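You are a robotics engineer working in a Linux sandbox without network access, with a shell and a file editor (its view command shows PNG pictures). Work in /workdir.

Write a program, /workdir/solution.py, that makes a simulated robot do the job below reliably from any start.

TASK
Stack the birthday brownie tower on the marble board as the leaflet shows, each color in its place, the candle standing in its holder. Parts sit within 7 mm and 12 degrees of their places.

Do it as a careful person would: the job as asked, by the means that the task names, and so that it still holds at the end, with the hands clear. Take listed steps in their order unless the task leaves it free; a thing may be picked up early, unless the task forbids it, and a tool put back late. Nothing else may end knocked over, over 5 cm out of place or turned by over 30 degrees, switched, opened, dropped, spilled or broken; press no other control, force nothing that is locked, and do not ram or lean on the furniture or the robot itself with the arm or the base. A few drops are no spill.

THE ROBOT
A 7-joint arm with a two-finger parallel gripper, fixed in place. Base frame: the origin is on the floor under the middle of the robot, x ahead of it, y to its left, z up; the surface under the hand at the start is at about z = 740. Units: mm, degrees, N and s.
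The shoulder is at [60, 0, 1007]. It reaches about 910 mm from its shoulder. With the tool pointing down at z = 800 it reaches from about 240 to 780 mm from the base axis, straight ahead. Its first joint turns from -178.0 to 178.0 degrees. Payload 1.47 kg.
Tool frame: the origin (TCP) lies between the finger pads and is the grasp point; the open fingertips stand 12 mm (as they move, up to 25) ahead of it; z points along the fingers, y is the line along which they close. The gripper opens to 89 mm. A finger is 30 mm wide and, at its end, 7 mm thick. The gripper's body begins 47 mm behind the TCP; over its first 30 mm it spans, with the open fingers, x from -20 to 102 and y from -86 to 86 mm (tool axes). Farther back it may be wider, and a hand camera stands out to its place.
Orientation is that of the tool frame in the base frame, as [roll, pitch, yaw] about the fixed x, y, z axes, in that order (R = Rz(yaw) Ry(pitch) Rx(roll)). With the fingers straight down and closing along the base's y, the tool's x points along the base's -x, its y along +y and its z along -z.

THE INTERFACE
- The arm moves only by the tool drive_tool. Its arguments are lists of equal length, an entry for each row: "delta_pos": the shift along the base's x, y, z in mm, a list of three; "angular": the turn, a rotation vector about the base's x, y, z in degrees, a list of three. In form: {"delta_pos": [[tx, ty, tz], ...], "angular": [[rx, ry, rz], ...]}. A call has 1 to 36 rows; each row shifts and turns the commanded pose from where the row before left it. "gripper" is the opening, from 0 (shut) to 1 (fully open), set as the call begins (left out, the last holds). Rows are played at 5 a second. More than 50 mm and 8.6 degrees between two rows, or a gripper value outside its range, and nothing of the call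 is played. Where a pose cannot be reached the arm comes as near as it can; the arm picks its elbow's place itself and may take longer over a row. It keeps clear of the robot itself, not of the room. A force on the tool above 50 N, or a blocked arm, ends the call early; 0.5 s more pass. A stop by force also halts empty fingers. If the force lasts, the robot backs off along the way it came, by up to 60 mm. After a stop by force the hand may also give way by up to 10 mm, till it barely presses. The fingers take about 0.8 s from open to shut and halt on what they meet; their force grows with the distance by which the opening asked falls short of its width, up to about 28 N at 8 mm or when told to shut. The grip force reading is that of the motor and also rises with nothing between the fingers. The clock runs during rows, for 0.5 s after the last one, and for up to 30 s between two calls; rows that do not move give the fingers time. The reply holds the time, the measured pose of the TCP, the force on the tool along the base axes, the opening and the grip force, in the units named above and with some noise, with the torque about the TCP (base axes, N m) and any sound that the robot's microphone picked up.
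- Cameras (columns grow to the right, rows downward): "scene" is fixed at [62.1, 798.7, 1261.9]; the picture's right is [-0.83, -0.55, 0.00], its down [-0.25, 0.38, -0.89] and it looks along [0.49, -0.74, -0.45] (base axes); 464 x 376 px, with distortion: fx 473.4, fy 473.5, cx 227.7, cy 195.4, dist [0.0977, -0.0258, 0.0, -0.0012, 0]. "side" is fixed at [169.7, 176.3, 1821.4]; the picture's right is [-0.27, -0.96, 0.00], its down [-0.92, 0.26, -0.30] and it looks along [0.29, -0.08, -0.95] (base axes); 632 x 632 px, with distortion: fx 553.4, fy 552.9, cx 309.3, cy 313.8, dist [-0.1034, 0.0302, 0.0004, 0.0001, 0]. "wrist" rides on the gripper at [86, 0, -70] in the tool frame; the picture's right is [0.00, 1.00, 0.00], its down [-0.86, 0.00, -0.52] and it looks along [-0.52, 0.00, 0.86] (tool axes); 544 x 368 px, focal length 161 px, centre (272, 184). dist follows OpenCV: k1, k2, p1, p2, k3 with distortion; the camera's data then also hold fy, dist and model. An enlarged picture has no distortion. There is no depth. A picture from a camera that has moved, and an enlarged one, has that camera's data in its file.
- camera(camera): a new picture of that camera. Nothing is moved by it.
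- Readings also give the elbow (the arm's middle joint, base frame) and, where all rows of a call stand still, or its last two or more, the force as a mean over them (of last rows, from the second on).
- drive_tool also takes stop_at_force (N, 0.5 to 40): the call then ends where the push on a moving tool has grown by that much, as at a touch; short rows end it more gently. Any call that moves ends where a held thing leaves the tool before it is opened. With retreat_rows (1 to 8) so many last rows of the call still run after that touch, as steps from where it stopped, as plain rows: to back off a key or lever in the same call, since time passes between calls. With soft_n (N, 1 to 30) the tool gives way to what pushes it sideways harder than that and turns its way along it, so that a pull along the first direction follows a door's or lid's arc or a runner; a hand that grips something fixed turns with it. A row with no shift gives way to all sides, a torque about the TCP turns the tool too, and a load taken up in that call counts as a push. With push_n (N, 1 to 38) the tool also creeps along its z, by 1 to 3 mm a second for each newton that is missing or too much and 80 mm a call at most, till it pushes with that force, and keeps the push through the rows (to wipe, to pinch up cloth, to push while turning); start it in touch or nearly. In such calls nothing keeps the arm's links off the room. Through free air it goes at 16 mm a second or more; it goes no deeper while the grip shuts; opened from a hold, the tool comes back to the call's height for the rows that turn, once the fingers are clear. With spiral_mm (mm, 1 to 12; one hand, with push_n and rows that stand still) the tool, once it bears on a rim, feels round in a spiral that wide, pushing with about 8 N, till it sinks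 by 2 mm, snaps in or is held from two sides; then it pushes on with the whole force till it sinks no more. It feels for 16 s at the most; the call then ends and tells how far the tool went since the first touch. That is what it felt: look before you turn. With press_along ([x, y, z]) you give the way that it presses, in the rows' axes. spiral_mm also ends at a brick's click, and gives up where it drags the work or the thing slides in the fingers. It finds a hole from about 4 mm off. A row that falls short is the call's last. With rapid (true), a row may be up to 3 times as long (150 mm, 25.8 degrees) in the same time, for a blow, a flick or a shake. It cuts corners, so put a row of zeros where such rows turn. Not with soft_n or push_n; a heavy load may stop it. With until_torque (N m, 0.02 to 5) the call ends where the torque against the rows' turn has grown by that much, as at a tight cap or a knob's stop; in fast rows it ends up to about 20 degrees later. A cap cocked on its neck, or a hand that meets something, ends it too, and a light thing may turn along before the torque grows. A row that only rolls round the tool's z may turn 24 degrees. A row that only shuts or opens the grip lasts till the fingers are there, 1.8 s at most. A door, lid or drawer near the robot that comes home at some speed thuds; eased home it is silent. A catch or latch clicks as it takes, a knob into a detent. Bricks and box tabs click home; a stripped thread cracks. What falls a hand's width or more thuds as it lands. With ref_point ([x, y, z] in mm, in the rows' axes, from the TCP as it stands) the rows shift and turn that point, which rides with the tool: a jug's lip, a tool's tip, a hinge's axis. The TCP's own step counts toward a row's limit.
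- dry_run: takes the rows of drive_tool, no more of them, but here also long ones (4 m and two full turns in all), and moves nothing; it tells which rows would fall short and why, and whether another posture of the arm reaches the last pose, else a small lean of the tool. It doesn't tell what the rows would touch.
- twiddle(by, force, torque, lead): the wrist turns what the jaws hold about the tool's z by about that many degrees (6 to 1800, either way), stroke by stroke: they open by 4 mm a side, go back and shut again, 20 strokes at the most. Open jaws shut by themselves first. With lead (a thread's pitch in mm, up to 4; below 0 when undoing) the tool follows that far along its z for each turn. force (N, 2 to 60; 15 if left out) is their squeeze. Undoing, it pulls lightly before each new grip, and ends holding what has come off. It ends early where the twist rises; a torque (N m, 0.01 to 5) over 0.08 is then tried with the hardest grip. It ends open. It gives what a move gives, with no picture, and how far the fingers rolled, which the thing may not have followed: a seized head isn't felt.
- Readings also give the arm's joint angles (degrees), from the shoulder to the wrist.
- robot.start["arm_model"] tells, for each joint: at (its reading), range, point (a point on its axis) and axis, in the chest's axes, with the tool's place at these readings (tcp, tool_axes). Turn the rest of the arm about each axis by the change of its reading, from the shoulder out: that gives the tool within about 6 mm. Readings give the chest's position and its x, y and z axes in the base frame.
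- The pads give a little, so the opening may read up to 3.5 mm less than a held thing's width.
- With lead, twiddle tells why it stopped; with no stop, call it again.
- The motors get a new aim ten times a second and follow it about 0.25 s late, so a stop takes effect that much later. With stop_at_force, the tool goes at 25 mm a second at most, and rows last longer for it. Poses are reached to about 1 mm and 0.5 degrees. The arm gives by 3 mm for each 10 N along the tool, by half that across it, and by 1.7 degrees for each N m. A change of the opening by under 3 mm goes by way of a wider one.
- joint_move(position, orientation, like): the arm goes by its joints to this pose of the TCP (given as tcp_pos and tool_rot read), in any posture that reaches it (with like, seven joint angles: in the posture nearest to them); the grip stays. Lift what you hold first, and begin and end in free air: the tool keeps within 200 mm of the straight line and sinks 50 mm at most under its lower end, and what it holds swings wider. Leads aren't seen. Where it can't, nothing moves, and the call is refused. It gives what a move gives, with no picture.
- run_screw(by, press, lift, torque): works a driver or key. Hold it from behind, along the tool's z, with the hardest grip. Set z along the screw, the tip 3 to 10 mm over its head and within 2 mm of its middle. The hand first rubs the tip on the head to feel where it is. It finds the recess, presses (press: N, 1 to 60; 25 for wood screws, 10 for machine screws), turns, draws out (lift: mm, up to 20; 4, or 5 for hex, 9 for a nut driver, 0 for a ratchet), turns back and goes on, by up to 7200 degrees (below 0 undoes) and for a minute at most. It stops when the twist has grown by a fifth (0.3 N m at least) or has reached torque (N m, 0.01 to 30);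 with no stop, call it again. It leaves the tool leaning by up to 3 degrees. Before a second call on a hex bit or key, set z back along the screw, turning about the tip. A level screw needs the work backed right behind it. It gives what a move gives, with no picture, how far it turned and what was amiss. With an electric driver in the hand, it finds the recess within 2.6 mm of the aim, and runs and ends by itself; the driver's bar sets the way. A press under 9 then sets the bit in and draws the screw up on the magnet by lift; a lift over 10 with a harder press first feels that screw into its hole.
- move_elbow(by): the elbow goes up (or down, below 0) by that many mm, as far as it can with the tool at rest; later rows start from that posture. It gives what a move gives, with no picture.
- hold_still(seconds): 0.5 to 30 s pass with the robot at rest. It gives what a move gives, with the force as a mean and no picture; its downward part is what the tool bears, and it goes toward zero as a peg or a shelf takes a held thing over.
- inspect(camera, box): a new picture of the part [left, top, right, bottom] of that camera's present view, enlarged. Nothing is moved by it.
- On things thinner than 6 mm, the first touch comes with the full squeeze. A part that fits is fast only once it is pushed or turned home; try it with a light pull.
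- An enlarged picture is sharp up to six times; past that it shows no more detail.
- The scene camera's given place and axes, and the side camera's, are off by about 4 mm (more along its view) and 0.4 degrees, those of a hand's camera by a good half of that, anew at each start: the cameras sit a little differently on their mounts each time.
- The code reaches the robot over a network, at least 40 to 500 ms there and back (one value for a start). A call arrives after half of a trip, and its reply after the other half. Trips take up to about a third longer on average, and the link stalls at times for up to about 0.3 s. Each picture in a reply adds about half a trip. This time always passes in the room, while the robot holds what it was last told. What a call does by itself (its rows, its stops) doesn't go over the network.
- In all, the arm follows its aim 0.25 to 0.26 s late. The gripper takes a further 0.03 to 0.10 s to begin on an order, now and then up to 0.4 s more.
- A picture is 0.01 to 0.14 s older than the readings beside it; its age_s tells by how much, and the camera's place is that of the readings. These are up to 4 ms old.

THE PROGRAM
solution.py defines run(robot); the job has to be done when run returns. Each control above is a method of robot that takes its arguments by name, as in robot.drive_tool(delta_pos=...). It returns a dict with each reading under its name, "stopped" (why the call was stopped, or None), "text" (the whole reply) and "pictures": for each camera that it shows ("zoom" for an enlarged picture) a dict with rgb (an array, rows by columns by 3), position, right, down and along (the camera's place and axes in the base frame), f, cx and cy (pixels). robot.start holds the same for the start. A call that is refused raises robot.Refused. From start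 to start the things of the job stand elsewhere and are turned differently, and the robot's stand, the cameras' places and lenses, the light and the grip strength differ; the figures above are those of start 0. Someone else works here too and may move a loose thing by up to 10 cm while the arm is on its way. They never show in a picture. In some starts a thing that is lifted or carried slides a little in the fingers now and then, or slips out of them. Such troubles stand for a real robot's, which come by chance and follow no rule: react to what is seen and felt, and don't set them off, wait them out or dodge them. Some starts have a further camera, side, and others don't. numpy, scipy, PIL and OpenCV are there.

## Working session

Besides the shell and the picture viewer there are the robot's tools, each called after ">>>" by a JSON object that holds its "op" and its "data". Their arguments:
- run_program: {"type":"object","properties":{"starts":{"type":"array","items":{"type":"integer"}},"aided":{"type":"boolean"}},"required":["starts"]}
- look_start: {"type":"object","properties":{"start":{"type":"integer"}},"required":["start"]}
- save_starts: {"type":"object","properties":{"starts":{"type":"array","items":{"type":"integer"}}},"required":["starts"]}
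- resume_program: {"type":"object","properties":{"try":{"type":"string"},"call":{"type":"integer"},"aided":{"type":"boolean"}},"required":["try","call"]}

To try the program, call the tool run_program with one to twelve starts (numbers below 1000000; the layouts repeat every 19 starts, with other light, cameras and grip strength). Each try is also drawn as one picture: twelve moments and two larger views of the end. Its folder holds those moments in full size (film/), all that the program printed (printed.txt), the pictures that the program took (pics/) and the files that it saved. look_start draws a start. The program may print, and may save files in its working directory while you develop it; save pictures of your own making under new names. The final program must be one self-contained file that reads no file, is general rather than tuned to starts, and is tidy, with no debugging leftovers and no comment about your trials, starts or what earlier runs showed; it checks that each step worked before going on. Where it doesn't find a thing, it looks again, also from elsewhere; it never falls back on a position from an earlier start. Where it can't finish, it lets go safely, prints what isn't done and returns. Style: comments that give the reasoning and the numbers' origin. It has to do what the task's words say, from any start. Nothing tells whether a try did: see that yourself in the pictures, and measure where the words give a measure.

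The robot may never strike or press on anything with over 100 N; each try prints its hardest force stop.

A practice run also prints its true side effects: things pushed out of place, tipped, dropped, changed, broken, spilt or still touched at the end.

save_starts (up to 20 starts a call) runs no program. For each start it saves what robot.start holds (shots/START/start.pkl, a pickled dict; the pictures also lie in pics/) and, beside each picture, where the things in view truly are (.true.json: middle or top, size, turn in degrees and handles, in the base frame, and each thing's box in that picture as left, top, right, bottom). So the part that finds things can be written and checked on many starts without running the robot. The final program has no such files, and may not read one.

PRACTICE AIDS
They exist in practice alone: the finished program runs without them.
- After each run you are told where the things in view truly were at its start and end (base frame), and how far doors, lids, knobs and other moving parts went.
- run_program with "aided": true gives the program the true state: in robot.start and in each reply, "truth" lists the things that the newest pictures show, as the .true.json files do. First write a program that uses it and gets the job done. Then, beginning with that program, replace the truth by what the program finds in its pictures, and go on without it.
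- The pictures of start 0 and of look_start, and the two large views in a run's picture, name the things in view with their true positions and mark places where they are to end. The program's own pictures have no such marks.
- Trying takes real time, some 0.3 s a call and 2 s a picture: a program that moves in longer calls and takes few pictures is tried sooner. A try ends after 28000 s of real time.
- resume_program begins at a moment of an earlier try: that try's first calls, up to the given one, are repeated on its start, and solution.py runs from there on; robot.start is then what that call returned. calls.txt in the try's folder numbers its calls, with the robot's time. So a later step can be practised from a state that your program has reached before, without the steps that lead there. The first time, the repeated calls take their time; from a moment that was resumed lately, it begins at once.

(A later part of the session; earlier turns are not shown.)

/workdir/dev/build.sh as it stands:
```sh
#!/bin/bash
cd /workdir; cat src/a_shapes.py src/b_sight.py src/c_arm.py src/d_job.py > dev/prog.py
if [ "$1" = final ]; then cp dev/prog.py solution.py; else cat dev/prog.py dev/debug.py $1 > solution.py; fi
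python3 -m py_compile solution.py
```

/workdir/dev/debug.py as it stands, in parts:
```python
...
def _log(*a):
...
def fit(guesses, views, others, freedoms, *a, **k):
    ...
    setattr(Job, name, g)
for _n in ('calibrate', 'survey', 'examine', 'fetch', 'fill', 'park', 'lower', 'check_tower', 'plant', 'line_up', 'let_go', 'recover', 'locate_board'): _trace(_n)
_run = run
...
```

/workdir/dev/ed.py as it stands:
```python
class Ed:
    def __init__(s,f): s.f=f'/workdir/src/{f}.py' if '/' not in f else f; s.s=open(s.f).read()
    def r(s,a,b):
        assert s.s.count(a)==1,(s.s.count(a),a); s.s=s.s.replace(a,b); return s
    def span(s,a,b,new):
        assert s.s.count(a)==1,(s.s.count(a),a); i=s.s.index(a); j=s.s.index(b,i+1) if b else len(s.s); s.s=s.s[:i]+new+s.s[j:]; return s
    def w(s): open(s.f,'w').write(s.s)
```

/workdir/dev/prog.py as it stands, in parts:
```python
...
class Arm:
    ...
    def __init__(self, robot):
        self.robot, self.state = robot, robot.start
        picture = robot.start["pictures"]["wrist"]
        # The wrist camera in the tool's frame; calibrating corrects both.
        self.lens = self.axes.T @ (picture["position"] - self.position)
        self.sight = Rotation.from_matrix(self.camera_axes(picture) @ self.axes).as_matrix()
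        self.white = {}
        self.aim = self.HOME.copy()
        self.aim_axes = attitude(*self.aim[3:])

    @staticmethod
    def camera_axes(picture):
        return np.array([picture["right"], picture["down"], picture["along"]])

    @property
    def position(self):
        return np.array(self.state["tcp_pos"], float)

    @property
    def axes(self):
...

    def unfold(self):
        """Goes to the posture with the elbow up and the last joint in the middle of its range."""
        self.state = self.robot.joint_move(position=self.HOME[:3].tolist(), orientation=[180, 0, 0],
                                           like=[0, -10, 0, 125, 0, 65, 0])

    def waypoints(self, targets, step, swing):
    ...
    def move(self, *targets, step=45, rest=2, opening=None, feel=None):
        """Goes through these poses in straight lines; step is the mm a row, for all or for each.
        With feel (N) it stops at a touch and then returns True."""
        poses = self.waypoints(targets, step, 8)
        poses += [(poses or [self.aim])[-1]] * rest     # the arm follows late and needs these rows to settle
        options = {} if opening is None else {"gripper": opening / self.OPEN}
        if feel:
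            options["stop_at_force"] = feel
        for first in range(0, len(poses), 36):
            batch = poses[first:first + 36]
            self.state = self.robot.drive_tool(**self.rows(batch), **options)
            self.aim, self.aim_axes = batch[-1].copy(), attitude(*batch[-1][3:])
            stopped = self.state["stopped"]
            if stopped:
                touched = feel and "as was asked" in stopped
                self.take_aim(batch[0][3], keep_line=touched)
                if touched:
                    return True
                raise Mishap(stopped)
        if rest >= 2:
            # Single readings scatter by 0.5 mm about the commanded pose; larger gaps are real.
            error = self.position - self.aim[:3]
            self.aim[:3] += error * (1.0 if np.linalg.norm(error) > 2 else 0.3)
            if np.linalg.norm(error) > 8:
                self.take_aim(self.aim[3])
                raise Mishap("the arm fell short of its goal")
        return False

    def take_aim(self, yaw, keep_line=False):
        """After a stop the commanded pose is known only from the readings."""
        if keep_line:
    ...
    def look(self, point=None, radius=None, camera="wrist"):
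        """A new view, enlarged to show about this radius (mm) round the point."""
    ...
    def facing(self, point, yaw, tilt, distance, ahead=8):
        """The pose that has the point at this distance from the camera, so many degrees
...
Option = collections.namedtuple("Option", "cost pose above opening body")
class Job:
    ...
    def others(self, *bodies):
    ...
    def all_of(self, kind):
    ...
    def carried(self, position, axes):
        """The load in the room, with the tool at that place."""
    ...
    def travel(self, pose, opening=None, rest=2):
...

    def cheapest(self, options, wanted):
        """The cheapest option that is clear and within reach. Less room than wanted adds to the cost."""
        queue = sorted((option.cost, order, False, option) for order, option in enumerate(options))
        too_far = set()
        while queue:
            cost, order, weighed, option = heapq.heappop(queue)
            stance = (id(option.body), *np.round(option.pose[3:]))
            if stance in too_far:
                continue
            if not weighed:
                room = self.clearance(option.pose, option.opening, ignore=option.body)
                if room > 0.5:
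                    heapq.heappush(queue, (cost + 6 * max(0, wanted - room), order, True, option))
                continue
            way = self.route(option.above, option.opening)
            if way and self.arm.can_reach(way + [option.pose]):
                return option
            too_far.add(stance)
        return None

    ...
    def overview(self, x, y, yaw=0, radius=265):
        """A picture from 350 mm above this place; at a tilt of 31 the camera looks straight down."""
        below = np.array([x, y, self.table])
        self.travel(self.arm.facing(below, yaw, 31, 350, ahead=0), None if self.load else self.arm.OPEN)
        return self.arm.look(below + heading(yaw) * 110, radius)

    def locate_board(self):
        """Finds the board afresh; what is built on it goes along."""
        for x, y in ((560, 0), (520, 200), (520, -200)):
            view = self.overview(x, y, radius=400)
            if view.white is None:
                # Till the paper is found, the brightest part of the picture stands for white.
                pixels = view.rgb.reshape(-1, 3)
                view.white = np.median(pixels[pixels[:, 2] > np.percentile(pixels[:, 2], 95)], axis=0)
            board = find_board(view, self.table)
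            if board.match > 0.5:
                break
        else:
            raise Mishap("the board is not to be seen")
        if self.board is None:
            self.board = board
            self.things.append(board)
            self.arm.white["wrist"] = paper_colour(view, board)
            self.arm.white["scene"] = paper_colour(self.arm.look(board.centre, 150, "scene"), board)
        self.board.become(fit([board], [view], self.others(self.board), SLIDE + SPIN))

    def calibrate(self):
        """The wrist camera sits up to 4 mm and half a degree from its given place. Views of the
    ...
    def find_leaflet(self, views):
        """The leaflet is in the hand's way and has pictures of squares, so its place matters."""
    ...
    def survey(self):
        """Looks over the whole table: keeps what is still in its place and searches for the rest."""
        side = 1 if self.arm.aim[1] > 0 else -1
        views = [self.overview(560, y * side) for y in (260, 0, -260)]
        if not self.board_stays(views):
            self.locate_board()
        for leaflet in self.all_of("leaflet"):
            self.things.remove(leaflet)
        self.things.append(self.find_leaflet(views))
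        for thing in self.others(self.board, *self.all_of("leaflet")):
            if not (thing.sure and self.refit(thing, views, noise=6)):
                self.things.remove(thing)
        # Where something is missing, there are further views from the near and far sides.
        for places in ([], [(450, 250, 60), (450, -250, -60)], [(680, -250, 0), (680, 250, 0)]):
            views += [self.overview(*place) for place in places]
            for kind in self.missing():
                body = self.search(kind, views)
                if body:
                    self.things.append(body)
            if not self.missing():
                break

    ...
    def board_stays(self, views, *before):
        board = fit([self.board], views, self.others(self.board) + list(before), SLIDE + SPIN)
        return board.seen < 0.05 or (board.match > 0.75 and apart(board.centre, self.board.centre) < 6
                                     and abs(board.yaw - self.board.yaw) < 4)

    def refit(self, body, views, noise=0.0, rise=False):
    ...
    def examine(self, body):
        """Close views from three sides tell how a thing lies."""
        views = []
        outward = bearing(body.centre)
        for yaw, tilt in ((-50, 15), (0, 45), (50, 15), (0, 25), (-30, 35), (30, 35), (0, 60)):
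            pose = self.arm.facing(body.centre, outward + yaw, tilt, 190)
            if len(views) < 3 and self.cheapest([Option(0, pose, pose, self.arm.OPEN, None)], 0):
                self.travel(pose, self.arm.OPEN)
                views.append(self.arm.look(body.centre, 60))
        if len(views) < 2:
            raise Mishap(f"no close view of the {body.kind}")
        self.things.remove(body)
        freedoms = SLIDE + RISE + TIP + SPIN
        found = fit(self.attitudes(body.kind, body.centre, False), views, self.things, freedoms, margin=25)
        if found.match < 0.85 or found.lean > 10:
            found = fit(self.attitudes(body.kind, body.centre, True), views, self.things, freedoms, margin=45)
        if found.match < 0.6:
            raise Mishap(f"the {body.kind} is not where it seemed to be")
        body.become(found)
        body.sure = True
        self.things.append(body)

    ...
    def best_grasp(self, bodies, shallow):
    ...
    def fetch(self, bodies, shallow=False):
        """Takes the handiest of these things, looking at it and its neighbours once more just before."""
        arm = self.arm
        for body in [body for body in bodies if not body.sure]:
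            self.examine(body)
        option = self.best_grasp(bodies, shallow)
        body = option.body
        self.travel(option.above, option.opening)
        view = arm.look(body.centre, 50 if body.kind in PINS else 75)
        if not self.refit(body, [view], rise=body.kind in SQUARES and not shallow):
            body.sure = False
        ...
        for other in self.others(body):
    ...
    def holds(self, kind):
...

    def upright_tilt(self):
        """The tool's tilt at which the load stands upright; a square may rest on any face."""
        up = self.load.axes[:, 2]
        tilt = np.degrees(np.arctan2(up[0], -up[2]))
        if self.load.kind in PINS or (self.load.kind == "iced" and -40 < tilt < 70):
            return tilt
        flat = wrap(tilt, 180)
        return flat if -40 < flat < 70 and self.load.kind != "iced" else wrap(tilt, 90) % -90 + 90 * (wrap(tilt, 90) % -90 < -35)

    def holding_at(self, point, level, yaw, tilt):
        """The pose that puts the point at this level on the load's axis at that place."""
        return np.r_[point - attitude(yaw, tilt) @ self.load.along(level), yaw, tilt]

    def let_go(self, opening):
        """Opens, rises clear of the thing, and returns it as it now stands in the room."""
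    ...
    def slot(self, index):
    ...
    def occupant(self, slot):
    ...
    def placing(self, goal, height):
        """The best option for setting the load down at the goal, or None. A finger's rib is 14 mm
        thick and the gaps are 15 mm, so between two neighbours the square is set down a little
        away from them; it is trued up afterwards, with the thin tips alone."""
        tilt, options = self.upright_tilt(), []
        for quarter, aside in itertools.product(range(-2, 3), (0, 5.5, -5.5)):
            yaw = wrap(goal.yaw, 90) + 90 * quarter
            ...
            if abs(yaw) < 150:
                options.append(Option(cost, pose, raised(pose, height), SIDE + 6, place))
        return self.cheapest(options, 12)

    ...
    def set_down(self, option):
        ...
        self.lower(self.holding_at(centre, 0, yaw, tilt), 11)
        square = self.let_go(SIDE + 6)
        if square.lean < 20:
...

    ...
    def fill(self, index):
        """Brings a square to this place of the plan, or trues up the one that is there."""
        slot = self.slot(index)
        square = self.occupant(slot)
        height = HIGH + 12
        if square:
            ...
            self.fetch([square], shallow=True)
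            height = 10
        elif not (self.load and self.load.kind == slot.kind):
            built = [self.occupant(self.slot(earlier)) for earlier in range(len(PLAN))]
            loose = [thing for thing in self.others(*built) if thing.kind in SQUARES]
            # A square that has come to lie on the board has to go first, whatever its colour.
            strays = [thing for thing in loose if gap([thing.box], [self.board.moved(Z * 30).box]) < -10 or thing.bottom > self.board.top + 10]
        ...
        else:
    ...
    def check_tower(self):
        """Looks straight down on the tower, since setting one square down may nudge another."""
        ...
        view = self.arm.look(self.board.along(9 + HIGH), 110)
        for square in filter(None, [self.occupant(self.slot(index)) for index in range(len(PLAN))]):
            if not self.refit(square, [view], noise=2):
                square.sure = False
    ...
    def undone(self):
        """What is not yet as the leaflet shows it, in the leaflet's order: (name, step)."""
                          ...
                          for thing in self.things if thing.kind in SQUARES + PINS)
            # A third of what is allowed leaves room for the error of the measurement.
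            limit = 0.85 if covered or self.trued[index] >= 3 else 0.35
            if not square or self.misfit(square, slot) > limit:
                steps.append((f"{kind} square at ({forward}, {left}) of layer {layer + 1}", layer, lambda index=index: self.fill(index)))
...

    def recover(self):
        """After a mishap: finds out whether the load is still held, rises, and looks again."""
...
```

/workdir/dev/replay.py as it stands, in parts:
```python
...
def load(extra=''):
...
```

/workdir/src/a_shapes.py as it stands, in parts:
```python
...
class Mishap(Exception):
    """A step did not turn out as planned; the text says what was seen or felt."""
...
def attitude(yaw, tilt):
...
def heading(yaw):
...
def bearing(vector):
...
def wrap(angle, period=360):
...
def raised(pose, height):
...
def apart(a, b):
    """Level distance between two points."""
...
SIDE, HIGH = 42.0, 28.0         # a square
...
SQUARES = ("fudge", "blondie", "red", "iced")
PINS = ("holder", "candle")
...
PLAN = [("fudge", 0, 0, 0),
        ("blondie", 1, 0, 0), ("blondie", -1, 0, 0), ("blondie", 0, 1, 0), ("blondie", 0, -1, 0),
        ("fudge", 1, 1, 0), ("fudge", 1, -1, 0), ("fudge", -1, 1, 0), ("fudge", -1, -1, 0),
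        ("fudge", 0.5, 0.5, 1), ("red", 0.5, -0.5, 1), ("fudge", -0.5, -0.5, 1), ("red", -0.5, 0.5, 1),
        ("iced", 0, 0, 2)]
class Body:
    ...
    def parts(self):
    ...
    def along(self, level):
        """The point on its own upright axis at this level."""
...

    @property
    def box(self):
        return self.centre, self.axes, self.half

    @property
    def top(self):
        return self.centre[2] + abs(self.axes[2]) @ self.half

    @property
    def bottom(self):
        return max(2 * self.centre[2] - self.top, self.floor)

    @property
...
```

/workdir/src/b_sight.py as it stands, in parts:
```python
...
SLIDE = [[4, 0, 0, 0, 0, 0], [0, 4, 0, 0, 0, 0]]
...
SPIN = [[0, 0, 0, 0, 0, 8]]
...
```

```bash
cd /workdir && python3 - <<'E'
import sys; sys.path.insert(0,'dev')
from ed import Ed
Ed('/workdir/dev/debug.py').r("if not getattr(robot, 'replay', False): _pk","if type(robot).__name__ != 'Replay': _pk").r("""            r = getattr(s._r, name)(**kw)
""","""            if len(_REC) > _CAP: raise SystemExit('call cap')
            r = getattr(s._r, name)(**kw)
            if name in ('joint_move', 'move_elbow') or len(kw.get('delta_pos', [])) > 7 and name == 'drive_tool': _log('   j', name, np.round(r['tcp_pos']).astype(int).tolist(), np.round(r['tool_rot']).astype(int).tolist(), np.round(r['joint angles']).astype(int).tolist())
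            if r.get('stopped') and 'as was asked' not in r['stopped']: _log('   STOP', r['stopped'])
""").r("_REC = []\n","_REC = []\n_CAP = 650\n").w()
E
cat > dev/e5.py <<'E'

def _run(robot):
    job = Job(robot); arm = job.arm
    arm.unfold()
    def el(by):
        p0 = arm.position; r = robot.move_elbow(by=by); arm.state = r
        _log('elbow', by, r['text'][:200].replace('\n', ' '), arm.position - p0, np.array(r['elbow']))
    for yaw, tilt in ((-80, 30), (-60, 0), (0, 10), (60, 0), (80, 30)):
        arm.move(raised(arm.facing(np.array([600, 0, 758.]), yaw, tilt, 240, ahead=12), 40))
    for y in (260, 0, -260):
        arm.move(arm.facing(np.array([560, y, 740.]), 0, 31, 350, ahead=0))
    r = robot.dry_run(delta_pos=[[10, 0, 0]], angular=[[0, 0, 0]]); _log(list(r.keys()), r['text'])
    el(100)
    arm.move(np.array([500, -250, 900, 60, 0.]))
    el(100)
    arm.move(np.array([600, 0, 900, 90, 0.]))
    el(100)
    el(20)
    arm.move(np.array([480, 300, 900, -60, 0.]))
    arm.move(np.array([600, 0, 900, -90, 0.]))
    el(100)
    arm.move(np.array([700, 300, 900, 80, 0.]))
    el(100)
    arm.move(arm.facing(np.array([560, 260, 740.]), 0, 31, 350, ahead=0))
    arm.move(arm.facing(np.array([560, -260, 740.]), 0, 31, 350, ahead=0))
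    arm.move(np.array([700, -300, 900, 80, 0.]))
    el(100)
    arm.state = robot.joint_move(position=arm.aim[:3].tolist(), orientation=[180, 0, 80], like=[-20, 30, 0, 100, 0, 50, -100])
    _log(arm.state['text'][:300])
    arm.move(np.array([600, 0, 900, 0, 0.]))
E
dev/build.sh dev/e5.py
```

```text
(no output)
```

>>> {"op": "run_program", "data": {"starts": [0], "aided": true}}

```text
start 0: the program ran to its end; ended at 68 s after 27 calls; force stops 0; side effects: none; picture: runs/011_start0/film.png
truly, at the start (base frame, mm): marble board middle [584.0, 2.0, 749.0], turned -91.0 degrees; fudge brownie middle [458.0, 292.0, 758.0], turned -101.0 degrees; blondie middle [648.0, -344.0, 758.0], turned -76.0 degrees; blondie middle [482.0, 436.0, 758.0], turned -98.0 degrees; blondie middle [556.0, -291.0, 758.0], turned -79.0 degrees; blondie middle [520.0, 207.0, 758.0], turned -103.0 degrees; fudge brownie middle [613.0, -202.0, 758.0], turned -73.0 degrees; fudge brownie middle [545.0, 351.0, 758.0], turned -98.0 degrees; fudge brownie middle [574.0, -362.0, 758.0], turned -76.0 degrees; fudge brownie middle [470.0, 364.0, 758.0], turned -96.0 degrees; red velvet square middle [591.0, -433.0, 758.0], turned -76.0 degrees; fudge brownie middle [533.0, 279.0, 758.0], turned -95.0 degrees; fudge brownie middle [630.0, -273.0, 758.0], turned -79.0 degrees; red velvet square middle [539.0, -220.0, 758.0], turned -76.0 degrees; iced square middle [445.0, 220.0, 758.0], turned -100.0 degrees; candle holder middle [788.0, -157.0, 762.0], turned -93.0 degrees
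truly, at the end (base frame, mm): marble board middle [584.0, 2.0, 749.0], turned -91.0 degrees; fudge brownie middle [458.0, 292.0, 758.0], turned -101.0 degrees; blondie middle [648.0, -344.0, 758.0], turned -76.0 degrees; blondie middle [482.0, 436.0, 758.0], turned -98.0 degrees; blondie middle [556.0, -291.0, 758.0], turned -79.0 degrees; blondie middle [520.0, 207.0, 758.0], turned -103.0 degrees; fudge brownie middle [613.0, -202.0, 758.0], turned -73.0 degrees; fudge brownie middle [545.0, 351.0, 758.0], turned -98.0 degrees; fudge brownie middle [574.0, -362.0, 758.0], turned -76.0 degrees; fudge brownie middle [470.0, 364.0, 758.0], turned -96.0 degrees; red velvet square middle [591.0, -433.0, 758.0], turned -76.0 degrees; fudge brownie middle [533.0, 279.0, 758.0], turned -95.0 degrees; fudge brownie middle [630.0, -273.0, 758.0], turned -79.0 degrees; red velvet square middle [539.0, -220.0, 758.0], turned -76.0 degrees; iced square middle [445.0, 220.0, 758.0], turned -100.0 degrees; candle holder middle [788.0, -157.0, 762.0], turned -93.0 degrees
calls 27 t 68 cpu 0
```

```bash
cd /workdir && cut -c1-330 runs/011_start0/trace.txt
```

```text
[0 t=0]    j joint_move [430, 0, 1020] [180, 0, 0] [0, -21, 0, 129, 0, 72, 0]
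[1 t=4]    j drive_tool [586, 84, 930] [-180, -30, -80] [2, 19, 22, 103, -38, 72, 119]
[3 t=9]    j drive_tool [565, -1, 952] [-180, -10, 0] [-24, 1, 24, 121, 0, 48, 0]
[4 t=12]    j drive_tool [597, -6, 955] [180, 0, 60] [-24, 15, 26, 102, -7, 65, -55]
[6 t=17]    j drive_tool [524, 260, 988] [180, -31, 0] [-53, -35, 80, 128, 33, 34, 10]
[7 t=21]    j drive_tool [522, -1, 984] [180, -31, 0] [-42, -26, 42, 145, 37, 28, -28]
[8 t=23]    j drive_tool [523, -258, 987] [-180, -31, 0] [-52, -5, 18, 128, 33, 34, -57]
[10 t=25] ['stopped', 'text', 'every row is in reach', 'truth', 'pictures'] every row is in reach
[10 t=25]    j move_elbow [523, -258, 987] [-180, -31, 0] [-52, -5, 18, 128, 33, 34, -58]
[11 t=27] elbow 100 t: 26.8 tcp_pos: [522.9, -257.9, 986.7] tool_rot: [-179.9, -31.0, 0.0] contact_force: [-0.2, 0.1, -0.1] wrist_torque: [0.01, -0.01, -0.02] gripper_width: 88.6 grasp_force: 0.1 joint angles: [-51.6, -4 [0.0, -0.2, -0.2] [89.3, -13.5, 1302.9]
[11 t=27]    j drive_tool [501, -251, 901] [-180, 0, 60] [-50, 12, 22, 114, -6, 55, -86]
[12 t=30]    j move_elbow [501, -251, 901] [-180, 0, 60] [-50, 12, 22, 114, -5, 55, -86]
[13 t=31] elbow 100 t: 30.9 tcp_pos: [501.1, -250.9, 900.8] tool_rot: [-179.8, -0.1, 60.1] contact_force: [-0.5, -0.4, -0.1] wrist_torque: [-0.01, -0.01, 0.02] gripper_width: 88.6 grasp_force: 0.1 joint angles: [-50.5, 1 [0.0, -0.1, 0.1] [143.1, -73.1, 1282.6]
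[13 t=31]    j drive_tool [600, -1, 900] [180, 0, 90] [-30, 20, 33, 106, -13, 58, -81]
[14 t=33]    j move_elbow [600, -1, 900] [180, 0, 90] [-30, 20, 33, 106, -13, 57, -81]
[15 t=34] elbow 100 t: 34.5 tcp_pos: [599.5, -1.1, 900.3] tool_rot: [180.0, 0.1, 89.7] contact_force: [-0.3, -0.3, -0.4] wrist_torque: [0.01, -0.01, -0.01] gripper_width: 88.6 grasp_force: 0.0 joint angles: [-29.5, 19.7, [-0.2, -0.2, 0.0] [193.5, -44.3, 1267.6]
[15 t=34]    j move_elbow [600, -1, 900] [180, 0, 90] [-30, 20, 33, 106, -13, 57, -82]
[16 t=36] elbow 20 t: 35.6 tcp_pos: [599.6, -1.2, 900.3] tool_rot: [180.0, 0.1, 90.2] contact_force: [-0.1, -0.1, -1.0] wrist_torque: [0.01, -0.01, -0.04] gripper_width: 88.6 grasp_force: 0.1 joint angles: [-29.6, 19.8, [0.1, -0.1, 0.0] [195.4, -47.7, 1270.7]
[16 t=36]    j drive_tool [480, 299, 899] [-180, 0, -60] [11, 14, 26, 112, -8, 55, 101]
[17 t=41]    j drive_tool [602, 1, 900] [-180, 0, -90] [-12, 18, 13, 106, -5, 57, 93]
[18 t=43]    j move_elbow [602, 2, 900] [-180, 0, -90] [-12, 18, 13, 106, -5, 57, 93]
[19 t=44] elbow 100 t: 44.5 tcp_pos: [601.7, 1.7, 900.5] tool_rot: [-180.0, 0.2, -89.9] contact_force: [-0.4, 0.0, 0.6] wrist_torque: [-0.01, -0.01, 0.01] gripper_width: 88.6 grasp_force: 0.2 joint angles: [-12.0, 17.7,  [0.0, 0.3, 0.1] [199.0, -15.2, 1272.1]
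[19 t=44]    j drive_tool [700, 300, 899] [-180, 0, 80] [15, 65, 35, 33, -31, 88, -47]
[20 t=50]    j move_elbow [700, 299, 899] [-180, 0, 80] [17, 63, 26, 33, -23, 86, -49]
[21 t=51] elbow 100 t: 51.4 tcp_pos: [699.6, 299.4, 899.0] tool_rot: [-179.9, 0.0, 80.2] contact_force: [0.1, 0.8, 0.1] wrist_torque: [-0.01, 0.04, 0.0] gripper_width: 88.6 grasp_force: 0.0 joint angles: [17.2, 63.4, 26. [0.1, -0.3, 0.2] [323.4, 105.6, 1097.3]
[21 t=51]    j drive_tool [522, 259, 985] [-180, -31, 0] [11, -5, 22, 129, -28, 32, 54]
[22 t=55]    j drive_tool [521, -262, 986] [-180, -31, 0] [18, -7, -51, 129, 22, 31, -50]
[23 t=58]    j drive_tool [701, -302, 901] [-180, 0, 80] [-17, 67, -34, 28, 31, 90, -112]
[24 t=62]    j move_elbow [701, -301, 901] [-180, 0, 80] [-20, 65, -22, 30, 20, 88, -110]
[25 t=63] elbow 100 t: 63.3 tcp_pos: [700.7, -301.3, 901.0] tool_rot: [-180.0, 0.0, 80.2] contact_force: [0.2, -0.9, 0.1] wrist_torque: [0.02, -0.01, 0.03] gripper_width: 88.6 grasp_force: 0.0 joint angles: [-19.5, 64.6, [0.0, 0.3, 0.1] [322.1, -112.2, 1087.6]
[25 t=63]    j joint_move [700, -300, 900] [-180, 0, 80] [-25, 63, -1, 32, 1, 86, -105]
[26 t=65] t: 64.7
tcp_pos: [700.2, -300.3, 899.7]
tool_rot: [-179.8, 0.1, 80.0]
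contact_force: [-0.4, -0.3, -0.8]
wrist_torque: [-0.01, 0.03, 0.0]
gripper_width: 88.6
grasp_force: 0.1
joint angles: [-24.9, 62.6, -0.8, 31.7, 0.6, 85.8, -105.2]
elbow: [317.6, -119.9, 1097.5]
chest position: [0.1, -0.1, 1007.1]

[26 t=65]    j drive_tool [601, 0, 902] [-180, 0, 0] [7, 17, -8, 106, 3, 57, -2]
```

```bash
cd /workdir
python3 - <<'E'
import sys; sys.path.insert(0,'dev')
from ed import Ed
Ed('c_arm').r('''    def unfold(self):
        """Goes to the posture with the elbow up and the last joint in the middle of its range."""
        self.state = self.robot.joint_move(position=self.HOME[:3].tolist(), orientation=[180, 0, 0],
                                           like=[0, -10, 0, 125, 0, 65, 0])
''','''    @property
    def wound(self):
        """With the upper arm upright, joints 1 and 3 turn about the same line and creep in
        opposite ways, till one of them is at its end."""
        return abs(self.state["joint angles"][2]) > 60

    def unfold(self):
        """Goes home, to the posture with the elbow up and joints 1, 3, 5 and 7 in the middle."""
        self.state = self.robot.joint_move(position=self.HOME[:3].tolist(), orientation=[180, 0, 0],
                                           like=[0, -20, 0, 130, 0, 70, 0])
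        self.aim, self.aim_axes = self.HOME.copy(), attitude(0, 0)
''').r('''        self.aim = self.HOME.copy()
        self.aim_axes = attitude(*self.aim[3:])
''','''        self.aim = self.aim_axes = None     # the commanded pose, from which rows count
''').r('''        if rest >= 2:
            # Single readings scatter by 0.5 mm about the commanded pose; larger gaps are real.
            error = self.position - self.aim[:3]
            self.aim[:3] += error * (1.0 if np.linalg.norm(error) > 2 else 0.3)
            if np.linalg.norm(error) > 8:
                self.take_aim(self.aim[3])
                raise Mishap("the arm fell short of its goal")
        return False
''','''        error = self.position - self.aim[:3]
        if np.linalg.norm(error) > 10:
            self.take_aim(self.aim[3])
            raise Mishap("the arm fell short of its goal")
        if rest >= 2:
            # Single readings scatter by 0.5 mm about the commanded pose; larger gaps are real.
            self.aim[:3] += error * (1.0 if np.linalg.norm(error) > 2 else 0.3)
        return False
''').w()
e=Ed('d_job')
e.r('''    def cheapest(self, options, wanted):''','''    def go_home(self):
        self.travel(self.arm.HOME, None if self.load else self.arm.OPEN)
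        self.arm.unfold()

    def unwind(self):
        if self.arm.wound:
            self.go_home()

    def cheapest(self, options, wanted):''')
e.r('''        self.travel(self.arm.facing(below, yaw, 31, 350, ahead=0), None if self.load else self.arm.OPEN)
        return self.arm.look(below + heading(yaw) * 110, radius)
''','''        arm = self.arm
        self.unwind()
        self.travel(arm.facing(below, yaw, 31, 350, ahead=0), None if self.load else arm.OPEN)
        view = arm.look(below + heading(yaw) * 110, radius)
        if self.load:
            view.hand += [points for _, points in self.carried(arm.position, arm.axes).parts()]
        return view
''')
e.r('''        """Finds the board afresh; what is built on it goes along."""
''','')
e.r('''        if not self.board_stays(views):
            self.locate_board()
        for leaflet in self.all_of("leaflet"):
            self.things.remove(leaflet)
        self.things.append(self.find_leaflet(views))
        for thing in self.others(self.board, *self.all_of("leaflet")):
''','''        # The tower's squares hide one another, so they are judged in close views only.
        built = self.built()
        if not self.board_stays(views):
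            self.locate_board()
            built = []
        for leaflet in self.all_of("leaflet"):
            self.things.remove(leaflet)
        self.things.append(self.find_leaflet(views))
        for thing in self.others(self.board, *self.all_of("leaflet"), *built):
''')
e.r('''        board = fit([self.board], views, self.others(self.board) + list(before), SLIDE + SPIN)
        return board.seen < 0.05 or (board.match > 0.75 and apart(board.centre, self.board.centre) < 6
                                     and abs(board.yaw - self.board.yaw) < 4)
''','''        """Shadows on the board shift this fit by up to 6 mm, so only twice that counts as a move."""
        board = fit([self.board], views, self.others(self.board) + list(before), SLIDE + SPIN)
        return board.seen < 0.05 or (board.match > 0.6 and apart(board.centre, self.board.centre) < 12
                                     and abs(board.yaw - self.board.yaw) < 6)
''')
e.r('''        views = []
        outward = bearing(body.centre)
''','''        views = []
        outward = bearing(body.centre)
        self.unwind()
''')
e.r('''            self.examine(body)
        option = self.best_grasp(bodies, shallow)
''','''            self.examine(body)
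        self.unwind()
        option = self.best_grasp(bodies, shallow)
''')
e.span('''    def upright_tilt(self):''','''    def holding_at(''','''    def upright_tilt(self):
        """The tool's tilt at which the load stands upright. Where the wrist can't go so far,
        a square is turned onto another of its faces."""
        up = self.load.axes[:, 2]
        tilt = np.degrees(np.arctan2(up[0], -up[2]))
        if self.load.kind in PINS:
            return tilt
        turns = (0, 90, -90, 180) if self.load.kind == "iced" else (0, 180, 90, -90)
        return next(wrap(tilt + angle) for angle in turns if -40 < wrap(tilt + angle) < 70)

''')
e.r('''    @staticmethod
    def misfit(''','''    def built(self):
        return [square for square in (self.occupant(self.slot(index)) for index in range(len(PLAN))) if square]

    @staticmethod
    def misfit(''')
e.r('''thick and the gaps are 15 mm, so between two neighbours the square is set down a little
        away from them; it is trued up afterwards, with the thin tips alone."""''','''thick and the gaps are 15 mm, so with a neighbour on both of its axes the square is set
        down 3 mm away from one of them, which leaves the fingers room to open."""''')
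e.r("(0, 5.5, -5.5)","(0, 3, -3, 4.5, -4.5)")
e.r("options.append(Option(cost, pose, raised(pose, height), SIDE + 6, place))","options.append(Option(cost, pose, raised(pose, height), SIDE + 5, place))")
e.r("square = self.let_go(SIDE + 6)","square = self.let_go(option.opening)")
e.r('''            height = 10
''','''            height = 4
''')
e.r('''            built = [self.occupant(self.slot(earlier)) for earlier in range(len(PLAN))]
            loose = [thing for thing in self.others(*built) if thing.kind in SQUARES]
''','''            loose = [thing for thing in self.others(*self.built()) if thing.kind in SQUARES]
''')
e.r('''        slot = self.slot(index)
        option = self.load.kind == slot.kind and abs(self.upright_tilt()) < 20 and self.placing(slot, height)
''','''        # A square that needs the hand to lean far is set down elsewhere first, to be taken anew.
        tilt = self.upright_tilt()
        ready = self.load.kind == slot.kind and abs(tilt) < 20 and self.carried(slot.centre, attitude(0, tilt)).lean < 5
        option = ready and self.placing(slot, height)
''')
e.r('''        for square in filter(None, [self.occupant(self.slot(index)) for index in range(len(PLAN))]):
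''','''        for square in self.built():
''')
e.r('''            # A third of what is allowed leaves room for the error of the measurement.
            limit = 0.85 if covered or self.trued[index] >= 3 else 0.35
''','''            # Two thirds of what is allowed leave 2 mm for the error of the measurement.
            limit = 1.0 if covered or self.trued[index] >= 3 else 0.7
''')
e.span('''    def recover(self):''',None,'''    def withdraw(self):
        """After a mishap: finds out whether the load is still held, and rises clear."""
        arm = self.arm
        arm.take_aim(arm.aim[3])
        if self.load and not self.holds(self.load.kind):
            self.load = None
        arm.move(raised(arm.aim, 40), step=20)
        self.go_home()

    def work(self):
        self.arm.unfold()
        calibrated = surveyed = False
        checked = 0     # so many layers have been looked over since they were finished
        mishaps = 0
        for _ in range(60):
            try:
                if not surveyed:
                    if mishaps:
                        self.withdraw()
                    if not calibrated:
                        self.locate_board()
                        self.calibrate()
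                        calibrated = True
                    self.survey()
                    surveyed = True
                steps = self.undone()
                stage = steps[0][1] if steps else 4
                if stage > checked and not self.load:
                    self.check_tower()
                    checked = stage
                elif steps:
                    checked = min(checked, stage)
                    steps[0][2]()
                else:
                    return
            except (Mishap, self.arm.robot.Refused) as mishap:
                print("Looking again:", mishap)
                mishaps += 1
                if mishaps > 12:
                    return
                surveyed, checked = False, -1


def run(robot):
    job = Job(robot)
    job.work()
    job.go_home()
    left = [name for name, *_ in job.undone()]
    print("Not done: " + "; ".join(left) if left else "The tower stands, with holder and candle.")
''')
e.w()
Ed('/workdir/dev/debug.py').r("'recover'","'withdraw', 'go_home'").w()
E
cat > dev/short.py <<'E'

PLAN[:] = [("iced", 0, 0, 0)]
Job.missing = lambda self: [k for k in ["holder", "candle", "stand"] + ["fudge"] * 7 + ["blondie"] * 4 + ["red"] * 2 + ["iced"]]
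def _missing(self):
    kit = ["holder", "candle", "stand"] + ["fudge"] * 7 + ["blondie"] * 4 + ["red"] * 2 + ["iced"]
    for thing in self.things + [self.load] * bool(self.load):
        if thing.kind in kit: kit.remove(thing.kind)
    return kit
Job.missing = _missing
_CAP = 220
E
dev/build.sh dev/short.py
```

```text
(no output)
```

>>> {"op": "run_program", "data": {"starts": [1,4], "aided": true}}

```text
start 1: the program ran to its end; ended at 339 s after 221 calls; force stops 0; side effects: none; picture: runs/012_start1/film.png
truly, at the start (base frame, mm): marble board middle [587.0, -4.0, 749.0], turned -90.0 degrees; fudge brownie middle [502.0, 280.0, 758.0], turned -90.0 degrees; blondie middle [614.0, -373.0, 758.0], turned -96.0 degrees; blondie middle [498.0, 426.0, 758.0], turned -87.0 degrees; blondie middle [547.0, -292.0, 758.0], turned -99.0 degrees; blondie middle [579.0, 209.0, 758.0], turned -92.0 degrees; fudge brownie middle [631.0, -228.0, 758.0], turned -94.0 degrees; fudge brownie middle [576.0, 355.0, 758.0], turned -87.0 degrees; fudge brownie middle [539.0, -365.0, 758.0], turned -96.0 degrees; fudge brownie middle [500.0, 353.0, 758.0], turned -85.0 degrees; red velvet square middle [530.0, -437.0, 758.0], turned -96.0 degrees; fudge brownie middle [578.0, 282.0, 758.0], turned -84.0 degrees; fudge brownie middle [622.0, -301.0, 758.0], turned -100.0 degrees; red velvet square middle [555.0, -220.0, 758.0], turned -96.0 degrees; iced square middle [503.0, 207.0, 758.0], turned -89.0 degrees; candle holder middle [802.0, -156.0, 762.0], turned -64.0 degrees
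truly, at the end (base frame, mm): marble board middle [587.0, -4.0, 749.0], turned -90.0 degrees; fudge brownie middle [502.0, 280.0, 758.0], turned -90.0 degrees; blondie middle [614.0, -373.0, 758.0], turned -96.0 degrees; blondie middle [498.0, 426.0, 758.0], turned -87.0 degrees; blondie middle [547.0, -292.0, 758.0], turned -99.0 degrees; blondie middle [579.0, 209.0, 758.0], turned -92.0 degrees; fudge brownie middle [631.0, -228.0, 758.0], turned -94.0 degrees; fudge brownie middle [576.0, 355.0, 758.0], turned -87.0 degrees; fudge brownie middle [539.0, -365.0, 758.0], turned -96.0 degrees; fudge brownie middle [500.0, 353.0, 758.0], turned -85.0 degrees; red velvet square middle [530.0, -437.0, 758.0], turned -96.0 degrees; fudge brownie middle [578.0, 282.0, 758.0], turned -84.0 degrees; fudge brownie middle [622.0, -301.0, 758.0], turned -100.0 degrees; red velvet square middle [555.0, -220.0, 758.0], turned -96.0 degrees; iced square middle [588.0, -2.0, 772.0], turned -90.0 degrees; candle holder middle [802.0, -156.0, 762.0], turned -64.0 degrees
Looking again: the hole of the iced is not where it was
Looking again: the iced is not where it seemed to be
Looking again: the iced is not where it seemed to be
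Looking again: the iced is not where it seemed to be
Looking again: the iced is not where it seemed to be
Looking again: the iced is not where it seemed to be
Looking again: the iced is not where it seemed to be
Looking again: the iced is not where it seemed to be
Looking again: the iced is not where it seemed to be
elf.survey()
    ~~~~~~~~~~~^^
  File "solution.py", line 1284, in g
    r = f(self, *a, **k)
  File "solution.py", line 770, in survey
    views = [self.overview(560, y * side) for y in (260, 0, -260)]
             ~~~~~~~~~~~~~^^^^^^^^^^^^^^^
  File "solution.py", line 666, in overview
    view = arm.look(below + heading(yaw) * 110, radius)
  File "solution.py", line 559, in look
    return view_of(self.robot.inspect(camera=camera, box=box)["pictures"]["zoom"])
                   ~~~~~~~~~~~~~~~~~~^^^^^^^^^^^^^^^^^^^^^^^^
  File "solution.py", line 1259, in call
    if len(_REC) > _CAP: raise SystemExit('call cap')
                         ^^^^^^^^^^^^^^^^^^^^^^^^^^^^
SystemExit: call cap

calls 221 t 339 cpu 19

start 4: the program ran to its end; ended at 274 s after 157 calls; force stops 0; side effects: none; picture: runs/012_start4/film.png
truly, at the start (base frame, mm): marble board middle [607.0, 6.0, 749.0], turned -95.0 degrees; fudge brownie middle [524.0, 266.0, 758.0], turned -92.0 degrees; blondie middle [537.0, -351.0, 758.0], turned -84.0 degrees; blondie middle [525.0, 412.0, 758.0], turned -89.0 degrees; blondie middle [455.0, -286.0, 758.0], turned -87.0 degrees; blondie middle [600.0, 192.0, 758.0], turned -94.0 degrees; fudge brownie middle [523.0, -206.0, 758.0], turned -82.0 degrees; fudge brownie middle [601.0, 338.0, 758.0], turned -89.0 degrees; fudge brownie middle [462.0, -358.0, 758.0], turned -84.0 degrees; fudge brownie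 middle [525.0, 339.0, 758.0], turned -87.0 degrees; red velvet square middle [469.0, -431.0, 758.0], turned -84.0 degrees; fudge brownie middle [600.0, 265.0, 758.0], turned -86.0 degrees; fudge brownie middle [530.0, -278.0, 758.0], turned -87.0 degrees; red velvet square middle [448.0, -213.0, 758.0], turned -84.0 degrees; iced square middle [524.0, 193.0, 758.0], turned -90.0 degrees; candle holder middle [731.0, -206.0, 762.0], turned -95.0 degrees
truly, at the end (base frame, mm): marble board middle [607.0, 6.0, 749.0], turned -95.0 degrees; fudge brownie middle [524.0, 266.0, 758.0], turned -92.0 degrees; blondie middle [537.0, -351.0, 758.0], turned -84.0 degrees; blondie middle [525.0, 412.0, 758.0], turned -89.0 degrees; blondie middle [455.0, -286.0, 758.0], turned -87.0 degrees; blondie middle [600.0, 192.0, 758.0], turned -94.0 degrees; fudge brownie middle [523.0, -206.0, 758.0], turned -82.0 degrees; fudge brownie middle [601.0, 338.0, 758.0], turned -89.0 degrees; fudge brownie middle [462.0, -358.0, 758.0], turned -84.0 degrees; fudge brownie middle [525.0, 339.0, 758.0], turned -87.0 degrees; red velvet square middle [469.0, -431.0, 758.0], turned -84.0 degrees; fudge brownie middle [600.0, 265.0, 758.0], turned -86.0 degrees; fudge brownie middle [530.0, -278.0, 758.0], turned -87.0 degrees; red velvet square middle [448.0, -213.0, 758.0], turned -84.0 degrees; iced square middle [609.0, 6.0, 772.0], turned -96.0 degrees; candle holder middle [731.0, -206.0, 762.0], turned -95.0 degrees
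Looking again: the hole of the iced is not where it was
Looking again: the iced is not where it seemed to be
Looking again: the iced is not where it seemed to be
Looking again: the iced is not where it seemed to be
Looking again: the iced is not where it seemed to be
Looking again: the arm fell short of its goal
Looking again: the arm fell short of its goal
Looking again: the arm fell short of its goal
Looking again: the arm fell short of its goal
Looking again: the arm fell short of its goal
Looking again: the arm fell short of its goal
Looking again: the arm fell short of its goal
Looking again: the arm fell short of its goal
 File "solution.py", line 1296, in run
    _run(_Recorder(robot))
    ~~~~^^^^^^^^^^^^^^^^^^
  File "solution.py", line 1240, in run
    job.go_home()
    ~~~~~~~~~~~^^
  File "solution.py", line 1284, in g
    r = f(self, *a, **k)
  File "solution.py", line 631, in go_home
    self.travel(self.arm.HOME, None if self.load else self.arm.OPEN)
    ~~~~~~~~~~~^^^^^^^^^^^^^^^^^^^^^^^^^^^^^^^^^^^^^^^^^^^^^^^^^^^^^
  File "solution.py", line 628, in travel
    self.arm.move(*way, opening=opening, rest=rest)
    ~~~~~~~~~~~~~^^^^^^^^^^^^^^^^^^^^^^^^^^^^^^^^^^
  File "solution.py", line 523, in move
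    raise Mishap("the arm fell short of its goal")
<run_path>.Mishap: the arm fell short of its goal

calls 157 t 274 cpu 12
```

```bash
cd /workdir; grep -v "fit s" runs/012_start4/trace.txt | cut -c1-200 | sed -n 1,130p | grep -v "fit refit \(fudge\|blondie\|red\)"
```

```text
[0 t=0]    j joint_move [430, 1, 1020] [180, 0, 0] [-1, -21, 1, 129, 0, 72, 0]
[1 t=4] locate_board
[1 t=4]    j drive_tool [524, 0, 986] [180, -31, 0] [-1, -20, 1, 146, 0, 22, 0]
[3 t=6]    fit find_board board [609.6, 7.5, 749.0] yaw -5.4 lean 0.0 m 1.00 s 0.99 d [-0.4, 1.5, 0.0] err [2.6, 1.5, 0.0] -0.4 tilt 0
[4 t=6]    fit locate_board board [609.4, 7.5, 749.0] yaw -5.4 lean 0.0 m 1.00 s 0.99 d [-0.1, 0.0, 0.0] err [2.4, 1.5, 0.0] -0.4 tilt 0
[4 t=6] calibrate
[4 t=6]    j drive_tool [595, 90, 891] [180, -30, -80] [-8, 26, 34, 102, -46, 72, 126]
[6 t=11]    j drive_tool [606, 13, 916] [-180, 0, -60] [-35, 22, 42, 103, -17, 61, 73]
[8 t=14]    j drive_tool [576, 7, 911] [180, -10, 0] [-53, 10, 55, 122, -13, 42, 10]
[10 t=18]    j drive_tool [606, 2, 915] [-180, 0, 60] [-49, 29, 59, 103, -27, 64, -41]
[12 t=21]    j drive_tool [595, -76, 891] [180, -30, 80] [-77, 47, 72, 106, -17, 58, -83]
[14 t=24]   -> [83.0, 1.18, -69.0] [607.06, 6.14, 749.41] -5.81 {'wrist': array([194.68579, 192.35602, 180.92389], dtype=float32), 'scene': array([201.9908 , 189.57346, 174.80017], dtype=float32)}
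[14 t=24] survey
[14 t=24] go_home
[14 t=24]    j drive_tool [429, 0, 1019] [180, 0, 0] [-138, 27, 145, 129, -16, 74, 14]
[15 t=29]    j joint_move [430, 0, 1020] [-180, 0, 0] [0, -21, 0, 129, 0, 72, 0]
[16 t=33]    j drive_tool [526, -259, 988] [180, -31, 0] [-3, -5, -30, 128, 26, 32, -52]
[18 t=36]    j drive_tool [527, 1, 989] [180, -31, 0] [-3, -19, 4, 146, 2, 23, -2]
[20 t=39]    j drive_tool [526, 261, 989] [180, -31, 0] [-8, -5, 40, 128, -25, 32, 52]
[22 t=42]    fit board_stays board [607.0, 6.6, 749.4] yaw -6.0 lean 0.0 m 0.97 s 0.98 d [-0.0, 0.4, 0.0] err [0.0, 0.6, 0.4] -1.0 tilt 0
[22 t=42]    fit find_leaflet leaflet [961.1, 137.0, 829.0] yaw -1.5 lean 30.0 m 0.85 s 0.09 d [50.5, 37.0, 0.0] 
[22 t=42]    j drive_tool [433, 221, 989] [180, -31, 60] [28, -24, -3, 146, 28, 35, -55]
[24 t=49]    j drive_tool [434, -220, 989] [180, -31, -60] [-58, -28, 32, 147, -4, 31, 38]
[26 t=54] fill 0
[26 t=54] fetch
[27 t=54]    j drive_tool [523, 191, 816] [180, 0, 0] [-22, 26, 47, 119, -27, 46, 42]
[29 t=59]    fit refit iced [524.7, 193.0, 760.2] yaw -0.9 lean 0.0 m 0.88 s 0.97 d [1.3, 0.7, 1.7] err [0.7, 0.0, 2.2] -0.9 tilt 0
[31 t=61]    j drive_tool [525, 193, 784] [-180, 0, -1] [-19, 30, 43, 119, -31, 42, 45]
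[33 t=66]   -> [525.4, 193.5, 783.2] [524.85, 193.14, 784.17, -0.86, 0.0] w 42.1 load [-0.69, 0.0, 23.05] -0.1
[34 t=66]    j drive_tool [608, 6, 835] [-180, 0, -6] [-35, 30, 40, 107, -25, 52, 23]
[36 t=69]    fit measure_load iced [604.8, 6.2, 807.8] yaw 174.0 lean 1.9 m 0.90 s 0.26 d [-2.4, 0.2, -3.9] err [-1.2, 0.2, -2.2] 0.0 tilt 0
[36 t=69]    fit board_stays board [608.4, 6.2, 749.4] yaw -6.2 lean 0.0 m 0.97 s 0.69 d [1.3, 0.0, 0.0] err [1.4, 0.2, 0.4] -1.2 tilt 0
[37 t=71] lower [610.14, 5.84, 799.38, -5.81, -0.1] 11
[37 t=71]    j drive_tool [611, 6, 797] [-180, 0, -6] [-34, 35, 39, 107, -29, 48, 26]
[38 t=74]   -> [610.9, 5.9, 797.2] [610.14, 5.84, 797.2, -5.81, -0.1] w 42.1 load [-3.05, 0.01, 26.97] 1.77
[38 t=74] let_go 47.0
[41 t=78]    fit refit iced [610.4, 6.9, 772.4] yaw -6.2 lean 0.0 m 0.84 s 0.26 d [2.6, 0.7, 0.0] err [1.4, 0.9, 0.4] -0.2 tilt 0
[41 t=78] check_tower
[43 t=81]    fit refit iced [610.9, 10.2, 772.4] yaw -7.0 lean 0.0 m 0.00 s 0.04 d [0.5, 3.3, 0.0] err [1.9, 4.2, 0.4] -1.0 tilt 0
[43 t=81] plant holder
[43 t=81]    j drive_tool [573, -19, 839] [-180, -25, 36] [-55, 16, 50, 135, 17, 17, -59]
[45 t=84]    fit plant hole [609.1, 6.3, 786.4] yaw 0.0 lean 0.0 m 0.89 s 0.93 d [-1.3, -0.6, 0.0] 
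[45 t=84]    fit refit iced [611.6, 10.3, 772.4] yaw -4.7 lean 0.0 m 0.00 s 0.04 d [1.2, 3.4, 0.0] err [2.6, 4.3, 0.4] 1.3 tilt 0
[45 t=84] !! plant the hole of the iced is not where it was
[45 t=84] withdraw
[47 t=88] go_home
[47 t=88]    j drive_tool [431, 0, 1020] [-180, 0, 0] [-61, -35, 49, 127, 26, 79, -24]
[48 t=91]    j joint_move [430, 0, 1020] [180, 0, 0] [0, -21, 0, 129, 0, 72, 0]
[49 t=93] survey
[49 t=93]    j drive_tool [526, -258, 989] [180, -31, 0] [-3, -5, -29, 128, 26, 32, -52]
[51 t=96]    j drive_tool [526, 1, 989] [180, -31, 0] [-4, -20, 4, 146, 2, 23, -1]
[53 t=100]    j drive_tool [526, 261, 988] [180, -31, 0] [-8, -5, 41, 128, -26, 32, 52]
[55 t=103]    fit board_stays board [607.4, 7.3, 749.4] yaw -5.9 lean 0.0 m 0.97 s 0.91 d [0.3, 1.2, 0.0] err [0.4, 1.3, 0.4] -0.9 tilt 0
[55 t=103]    fit find_leaflet leaflet [962.1, 137.7, 829.0] yaw -1.9 lean 30.0 m 0.85 s 0.09 d [51.5, 37.7, 0.0] 
[55 t=103] check_tower
[55 t=103]    j drive_tool [561, 8, 942] [-180, -22, 0] [-12, -5, 13, 135, 2, 28, 0]
[57 t=108] fill 0
[57 t=108] fetch
[57 t=108] examine iced
[58 t=108]    j drive_tool [586, 33, 872] [180, -15, -49] [-7, 13, 15, 120, -25, 41, 74]
[61 t=112]    j drive_tool [528, 8, 842] [-180, -45, 0] [-29, 6, 28, 138, -173, 8, 170]
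[64 t=116]    j drive_tool [586, -20, 872] [-180, -15, 50] [-18, 40, 15, 77, -176, -56, 120]
[66 t=120]    fit examine iced [609.1, 6.9, 772.4] yaw -0.6 lean 0.8 m 0.40 s 0.08 d [0.2, 0.4, -0.0] err [0.1, 0.9, 0.4] 5.4 tilt 0
[66 t=120]    fit examine iced [609.1, 7.4, 771.9] yaw -4.3 lean 1.5 m 0.42 s 0.08 d [0.2, 0.9, -0.5] err [0.1, 1.4, -0.1] 1.7 tilt 0
[66 t=120] !! examine the iced is not where it seemed to be
[66 t=120] !! fetch the iced is not where it seemed to be
[66 t=120] !! fill the iced is not where it seemed to be
[66 t=120] withdraw
[68 t=124] go_home
[68 t=124]    j drive_tool [429, 0, 1020] [180, 0, 0] [42, 12, -49, 98, -171, -74, 171]
[69 t=126]    j joint_move [430, 0, 1020] [180, 0, 0] [0, -21, 0, 129, 0, 72, 0]
[70 t=131] survey
[70 t=131]    j drive_tool [527, -259, 989] [-180, -31, 0] [-2, -5, -30, 128, 27, 33, -53]
[72 t=134]    j drive_tool [526, 1, 987] [-180, -31, 0] [-3, -20, 3, 146, 3, 23, -2]
[74 t=137]    j drive_tool [525, 260, 988] [-180, -31, 0] [-8, -5, 40, 128, -25, 32, 51]
[76 t=141]    fit board_stays board [607.1, 6.6, 749.4] yaw -5.7 lean 0.0 m 0.96 s 0.98 d [0.0, 0.5, 0.0] err [0.1, 0.6, 0.4] -0.7 tilt 0
[76 t=141]    fit find_leaflet leaflet [961.3, 138.3, 829.0] yaw -1.4 lean 30.0 m 0.85 s 0.09 d [50.7, 38.3, 0.0] 
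[76 t=141] check_tower
[76 t=141]    j drive_tool [562, 8, 941] [180, -22, 0] [-12, -5, 13, 135, 2, 28, 0]
[78 t=145] fill 0
[78 t=145] fetch
[78 t=145] examine iced
[79 t=145]    j drive_tool [588, 34, 873] [180, -15, -49] [-6, 13, 14, 120, -24, 42, 74]
[82 t=149]    j drive_tool [529, 7, 842] [180, -45, 1] [-29, 6, 29, 138, -173, 8, 170]
[85 t=153]    j drive_tool [586, -19, 872] [-180, -15, 51] [-18, 40, 16, 77, -176, -56, 120]
[87 t=157]    fit examine iced [609.6, 5.6, 766.8] yaw 82.4 lean 0.9 m 0.45 s 0.08 d [0.2, -0.9, -5.6] err [0.6, -0.4, -5.2] -1.6 tilt 0
[87 t=157]    fit examine iced [608.6, 7.7, 772.1] yaw -2.6 lean 0.9 m 0.42 s 0.08 d [-0.9, 1.3, -0.3] err [-0.4, 1.7, 0.1] 3.4 tilt 0
[87 t=157] !! examine the iced is not where it seemed to be
[87 t=157] !! fetch the iced is not where it seemed to be
[87 t=157] !! fill the iced is not where it seemed to be
[87 t=157] withdraw
[89 t=161] go_home
[89 t=161]    j drive_tool [430, -1, 1021] [180, 0, 0] [43, 12, -51, 98, -171, -74, 170]
[90 t=164]    j joint_move [430, 0, 1020] [180, 0, 0] [1, -21, -1, 129, 0, 72, 1]
[91 t=169] survey
[91 t=169]    j drive_tool [526, -260, 988] [180, -31, 0] [-1, -5, -31, 128, 26, 32, -52]
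[93 t=172]    j drive_tool [526, 2, 989] [180, -31, 0] [-2, -19, 3, 146, 2, 23, -1]
[95 t=176]    j drive_tool [526, 262, 988] [180, -31, 0] [-7, -5, 39, 128, -26, 32, 52]
[97 t=179]    fit board_stays board [607.1, 6.4, 749.4] yaw -5.9 lean 0.0 m 0.96 s 0.98 d [0.0, 0.3, 0.0] err [0.1, 0.4, 0.4] -0.9 tilt 0
[97 t=179]    fit find_leaflet leaflet [961.3, 136.6, 829.0] yaw -1.5 lean 30.0 m 0.85 s 0.09 d [50.7, 36.6, 0.0] 
```

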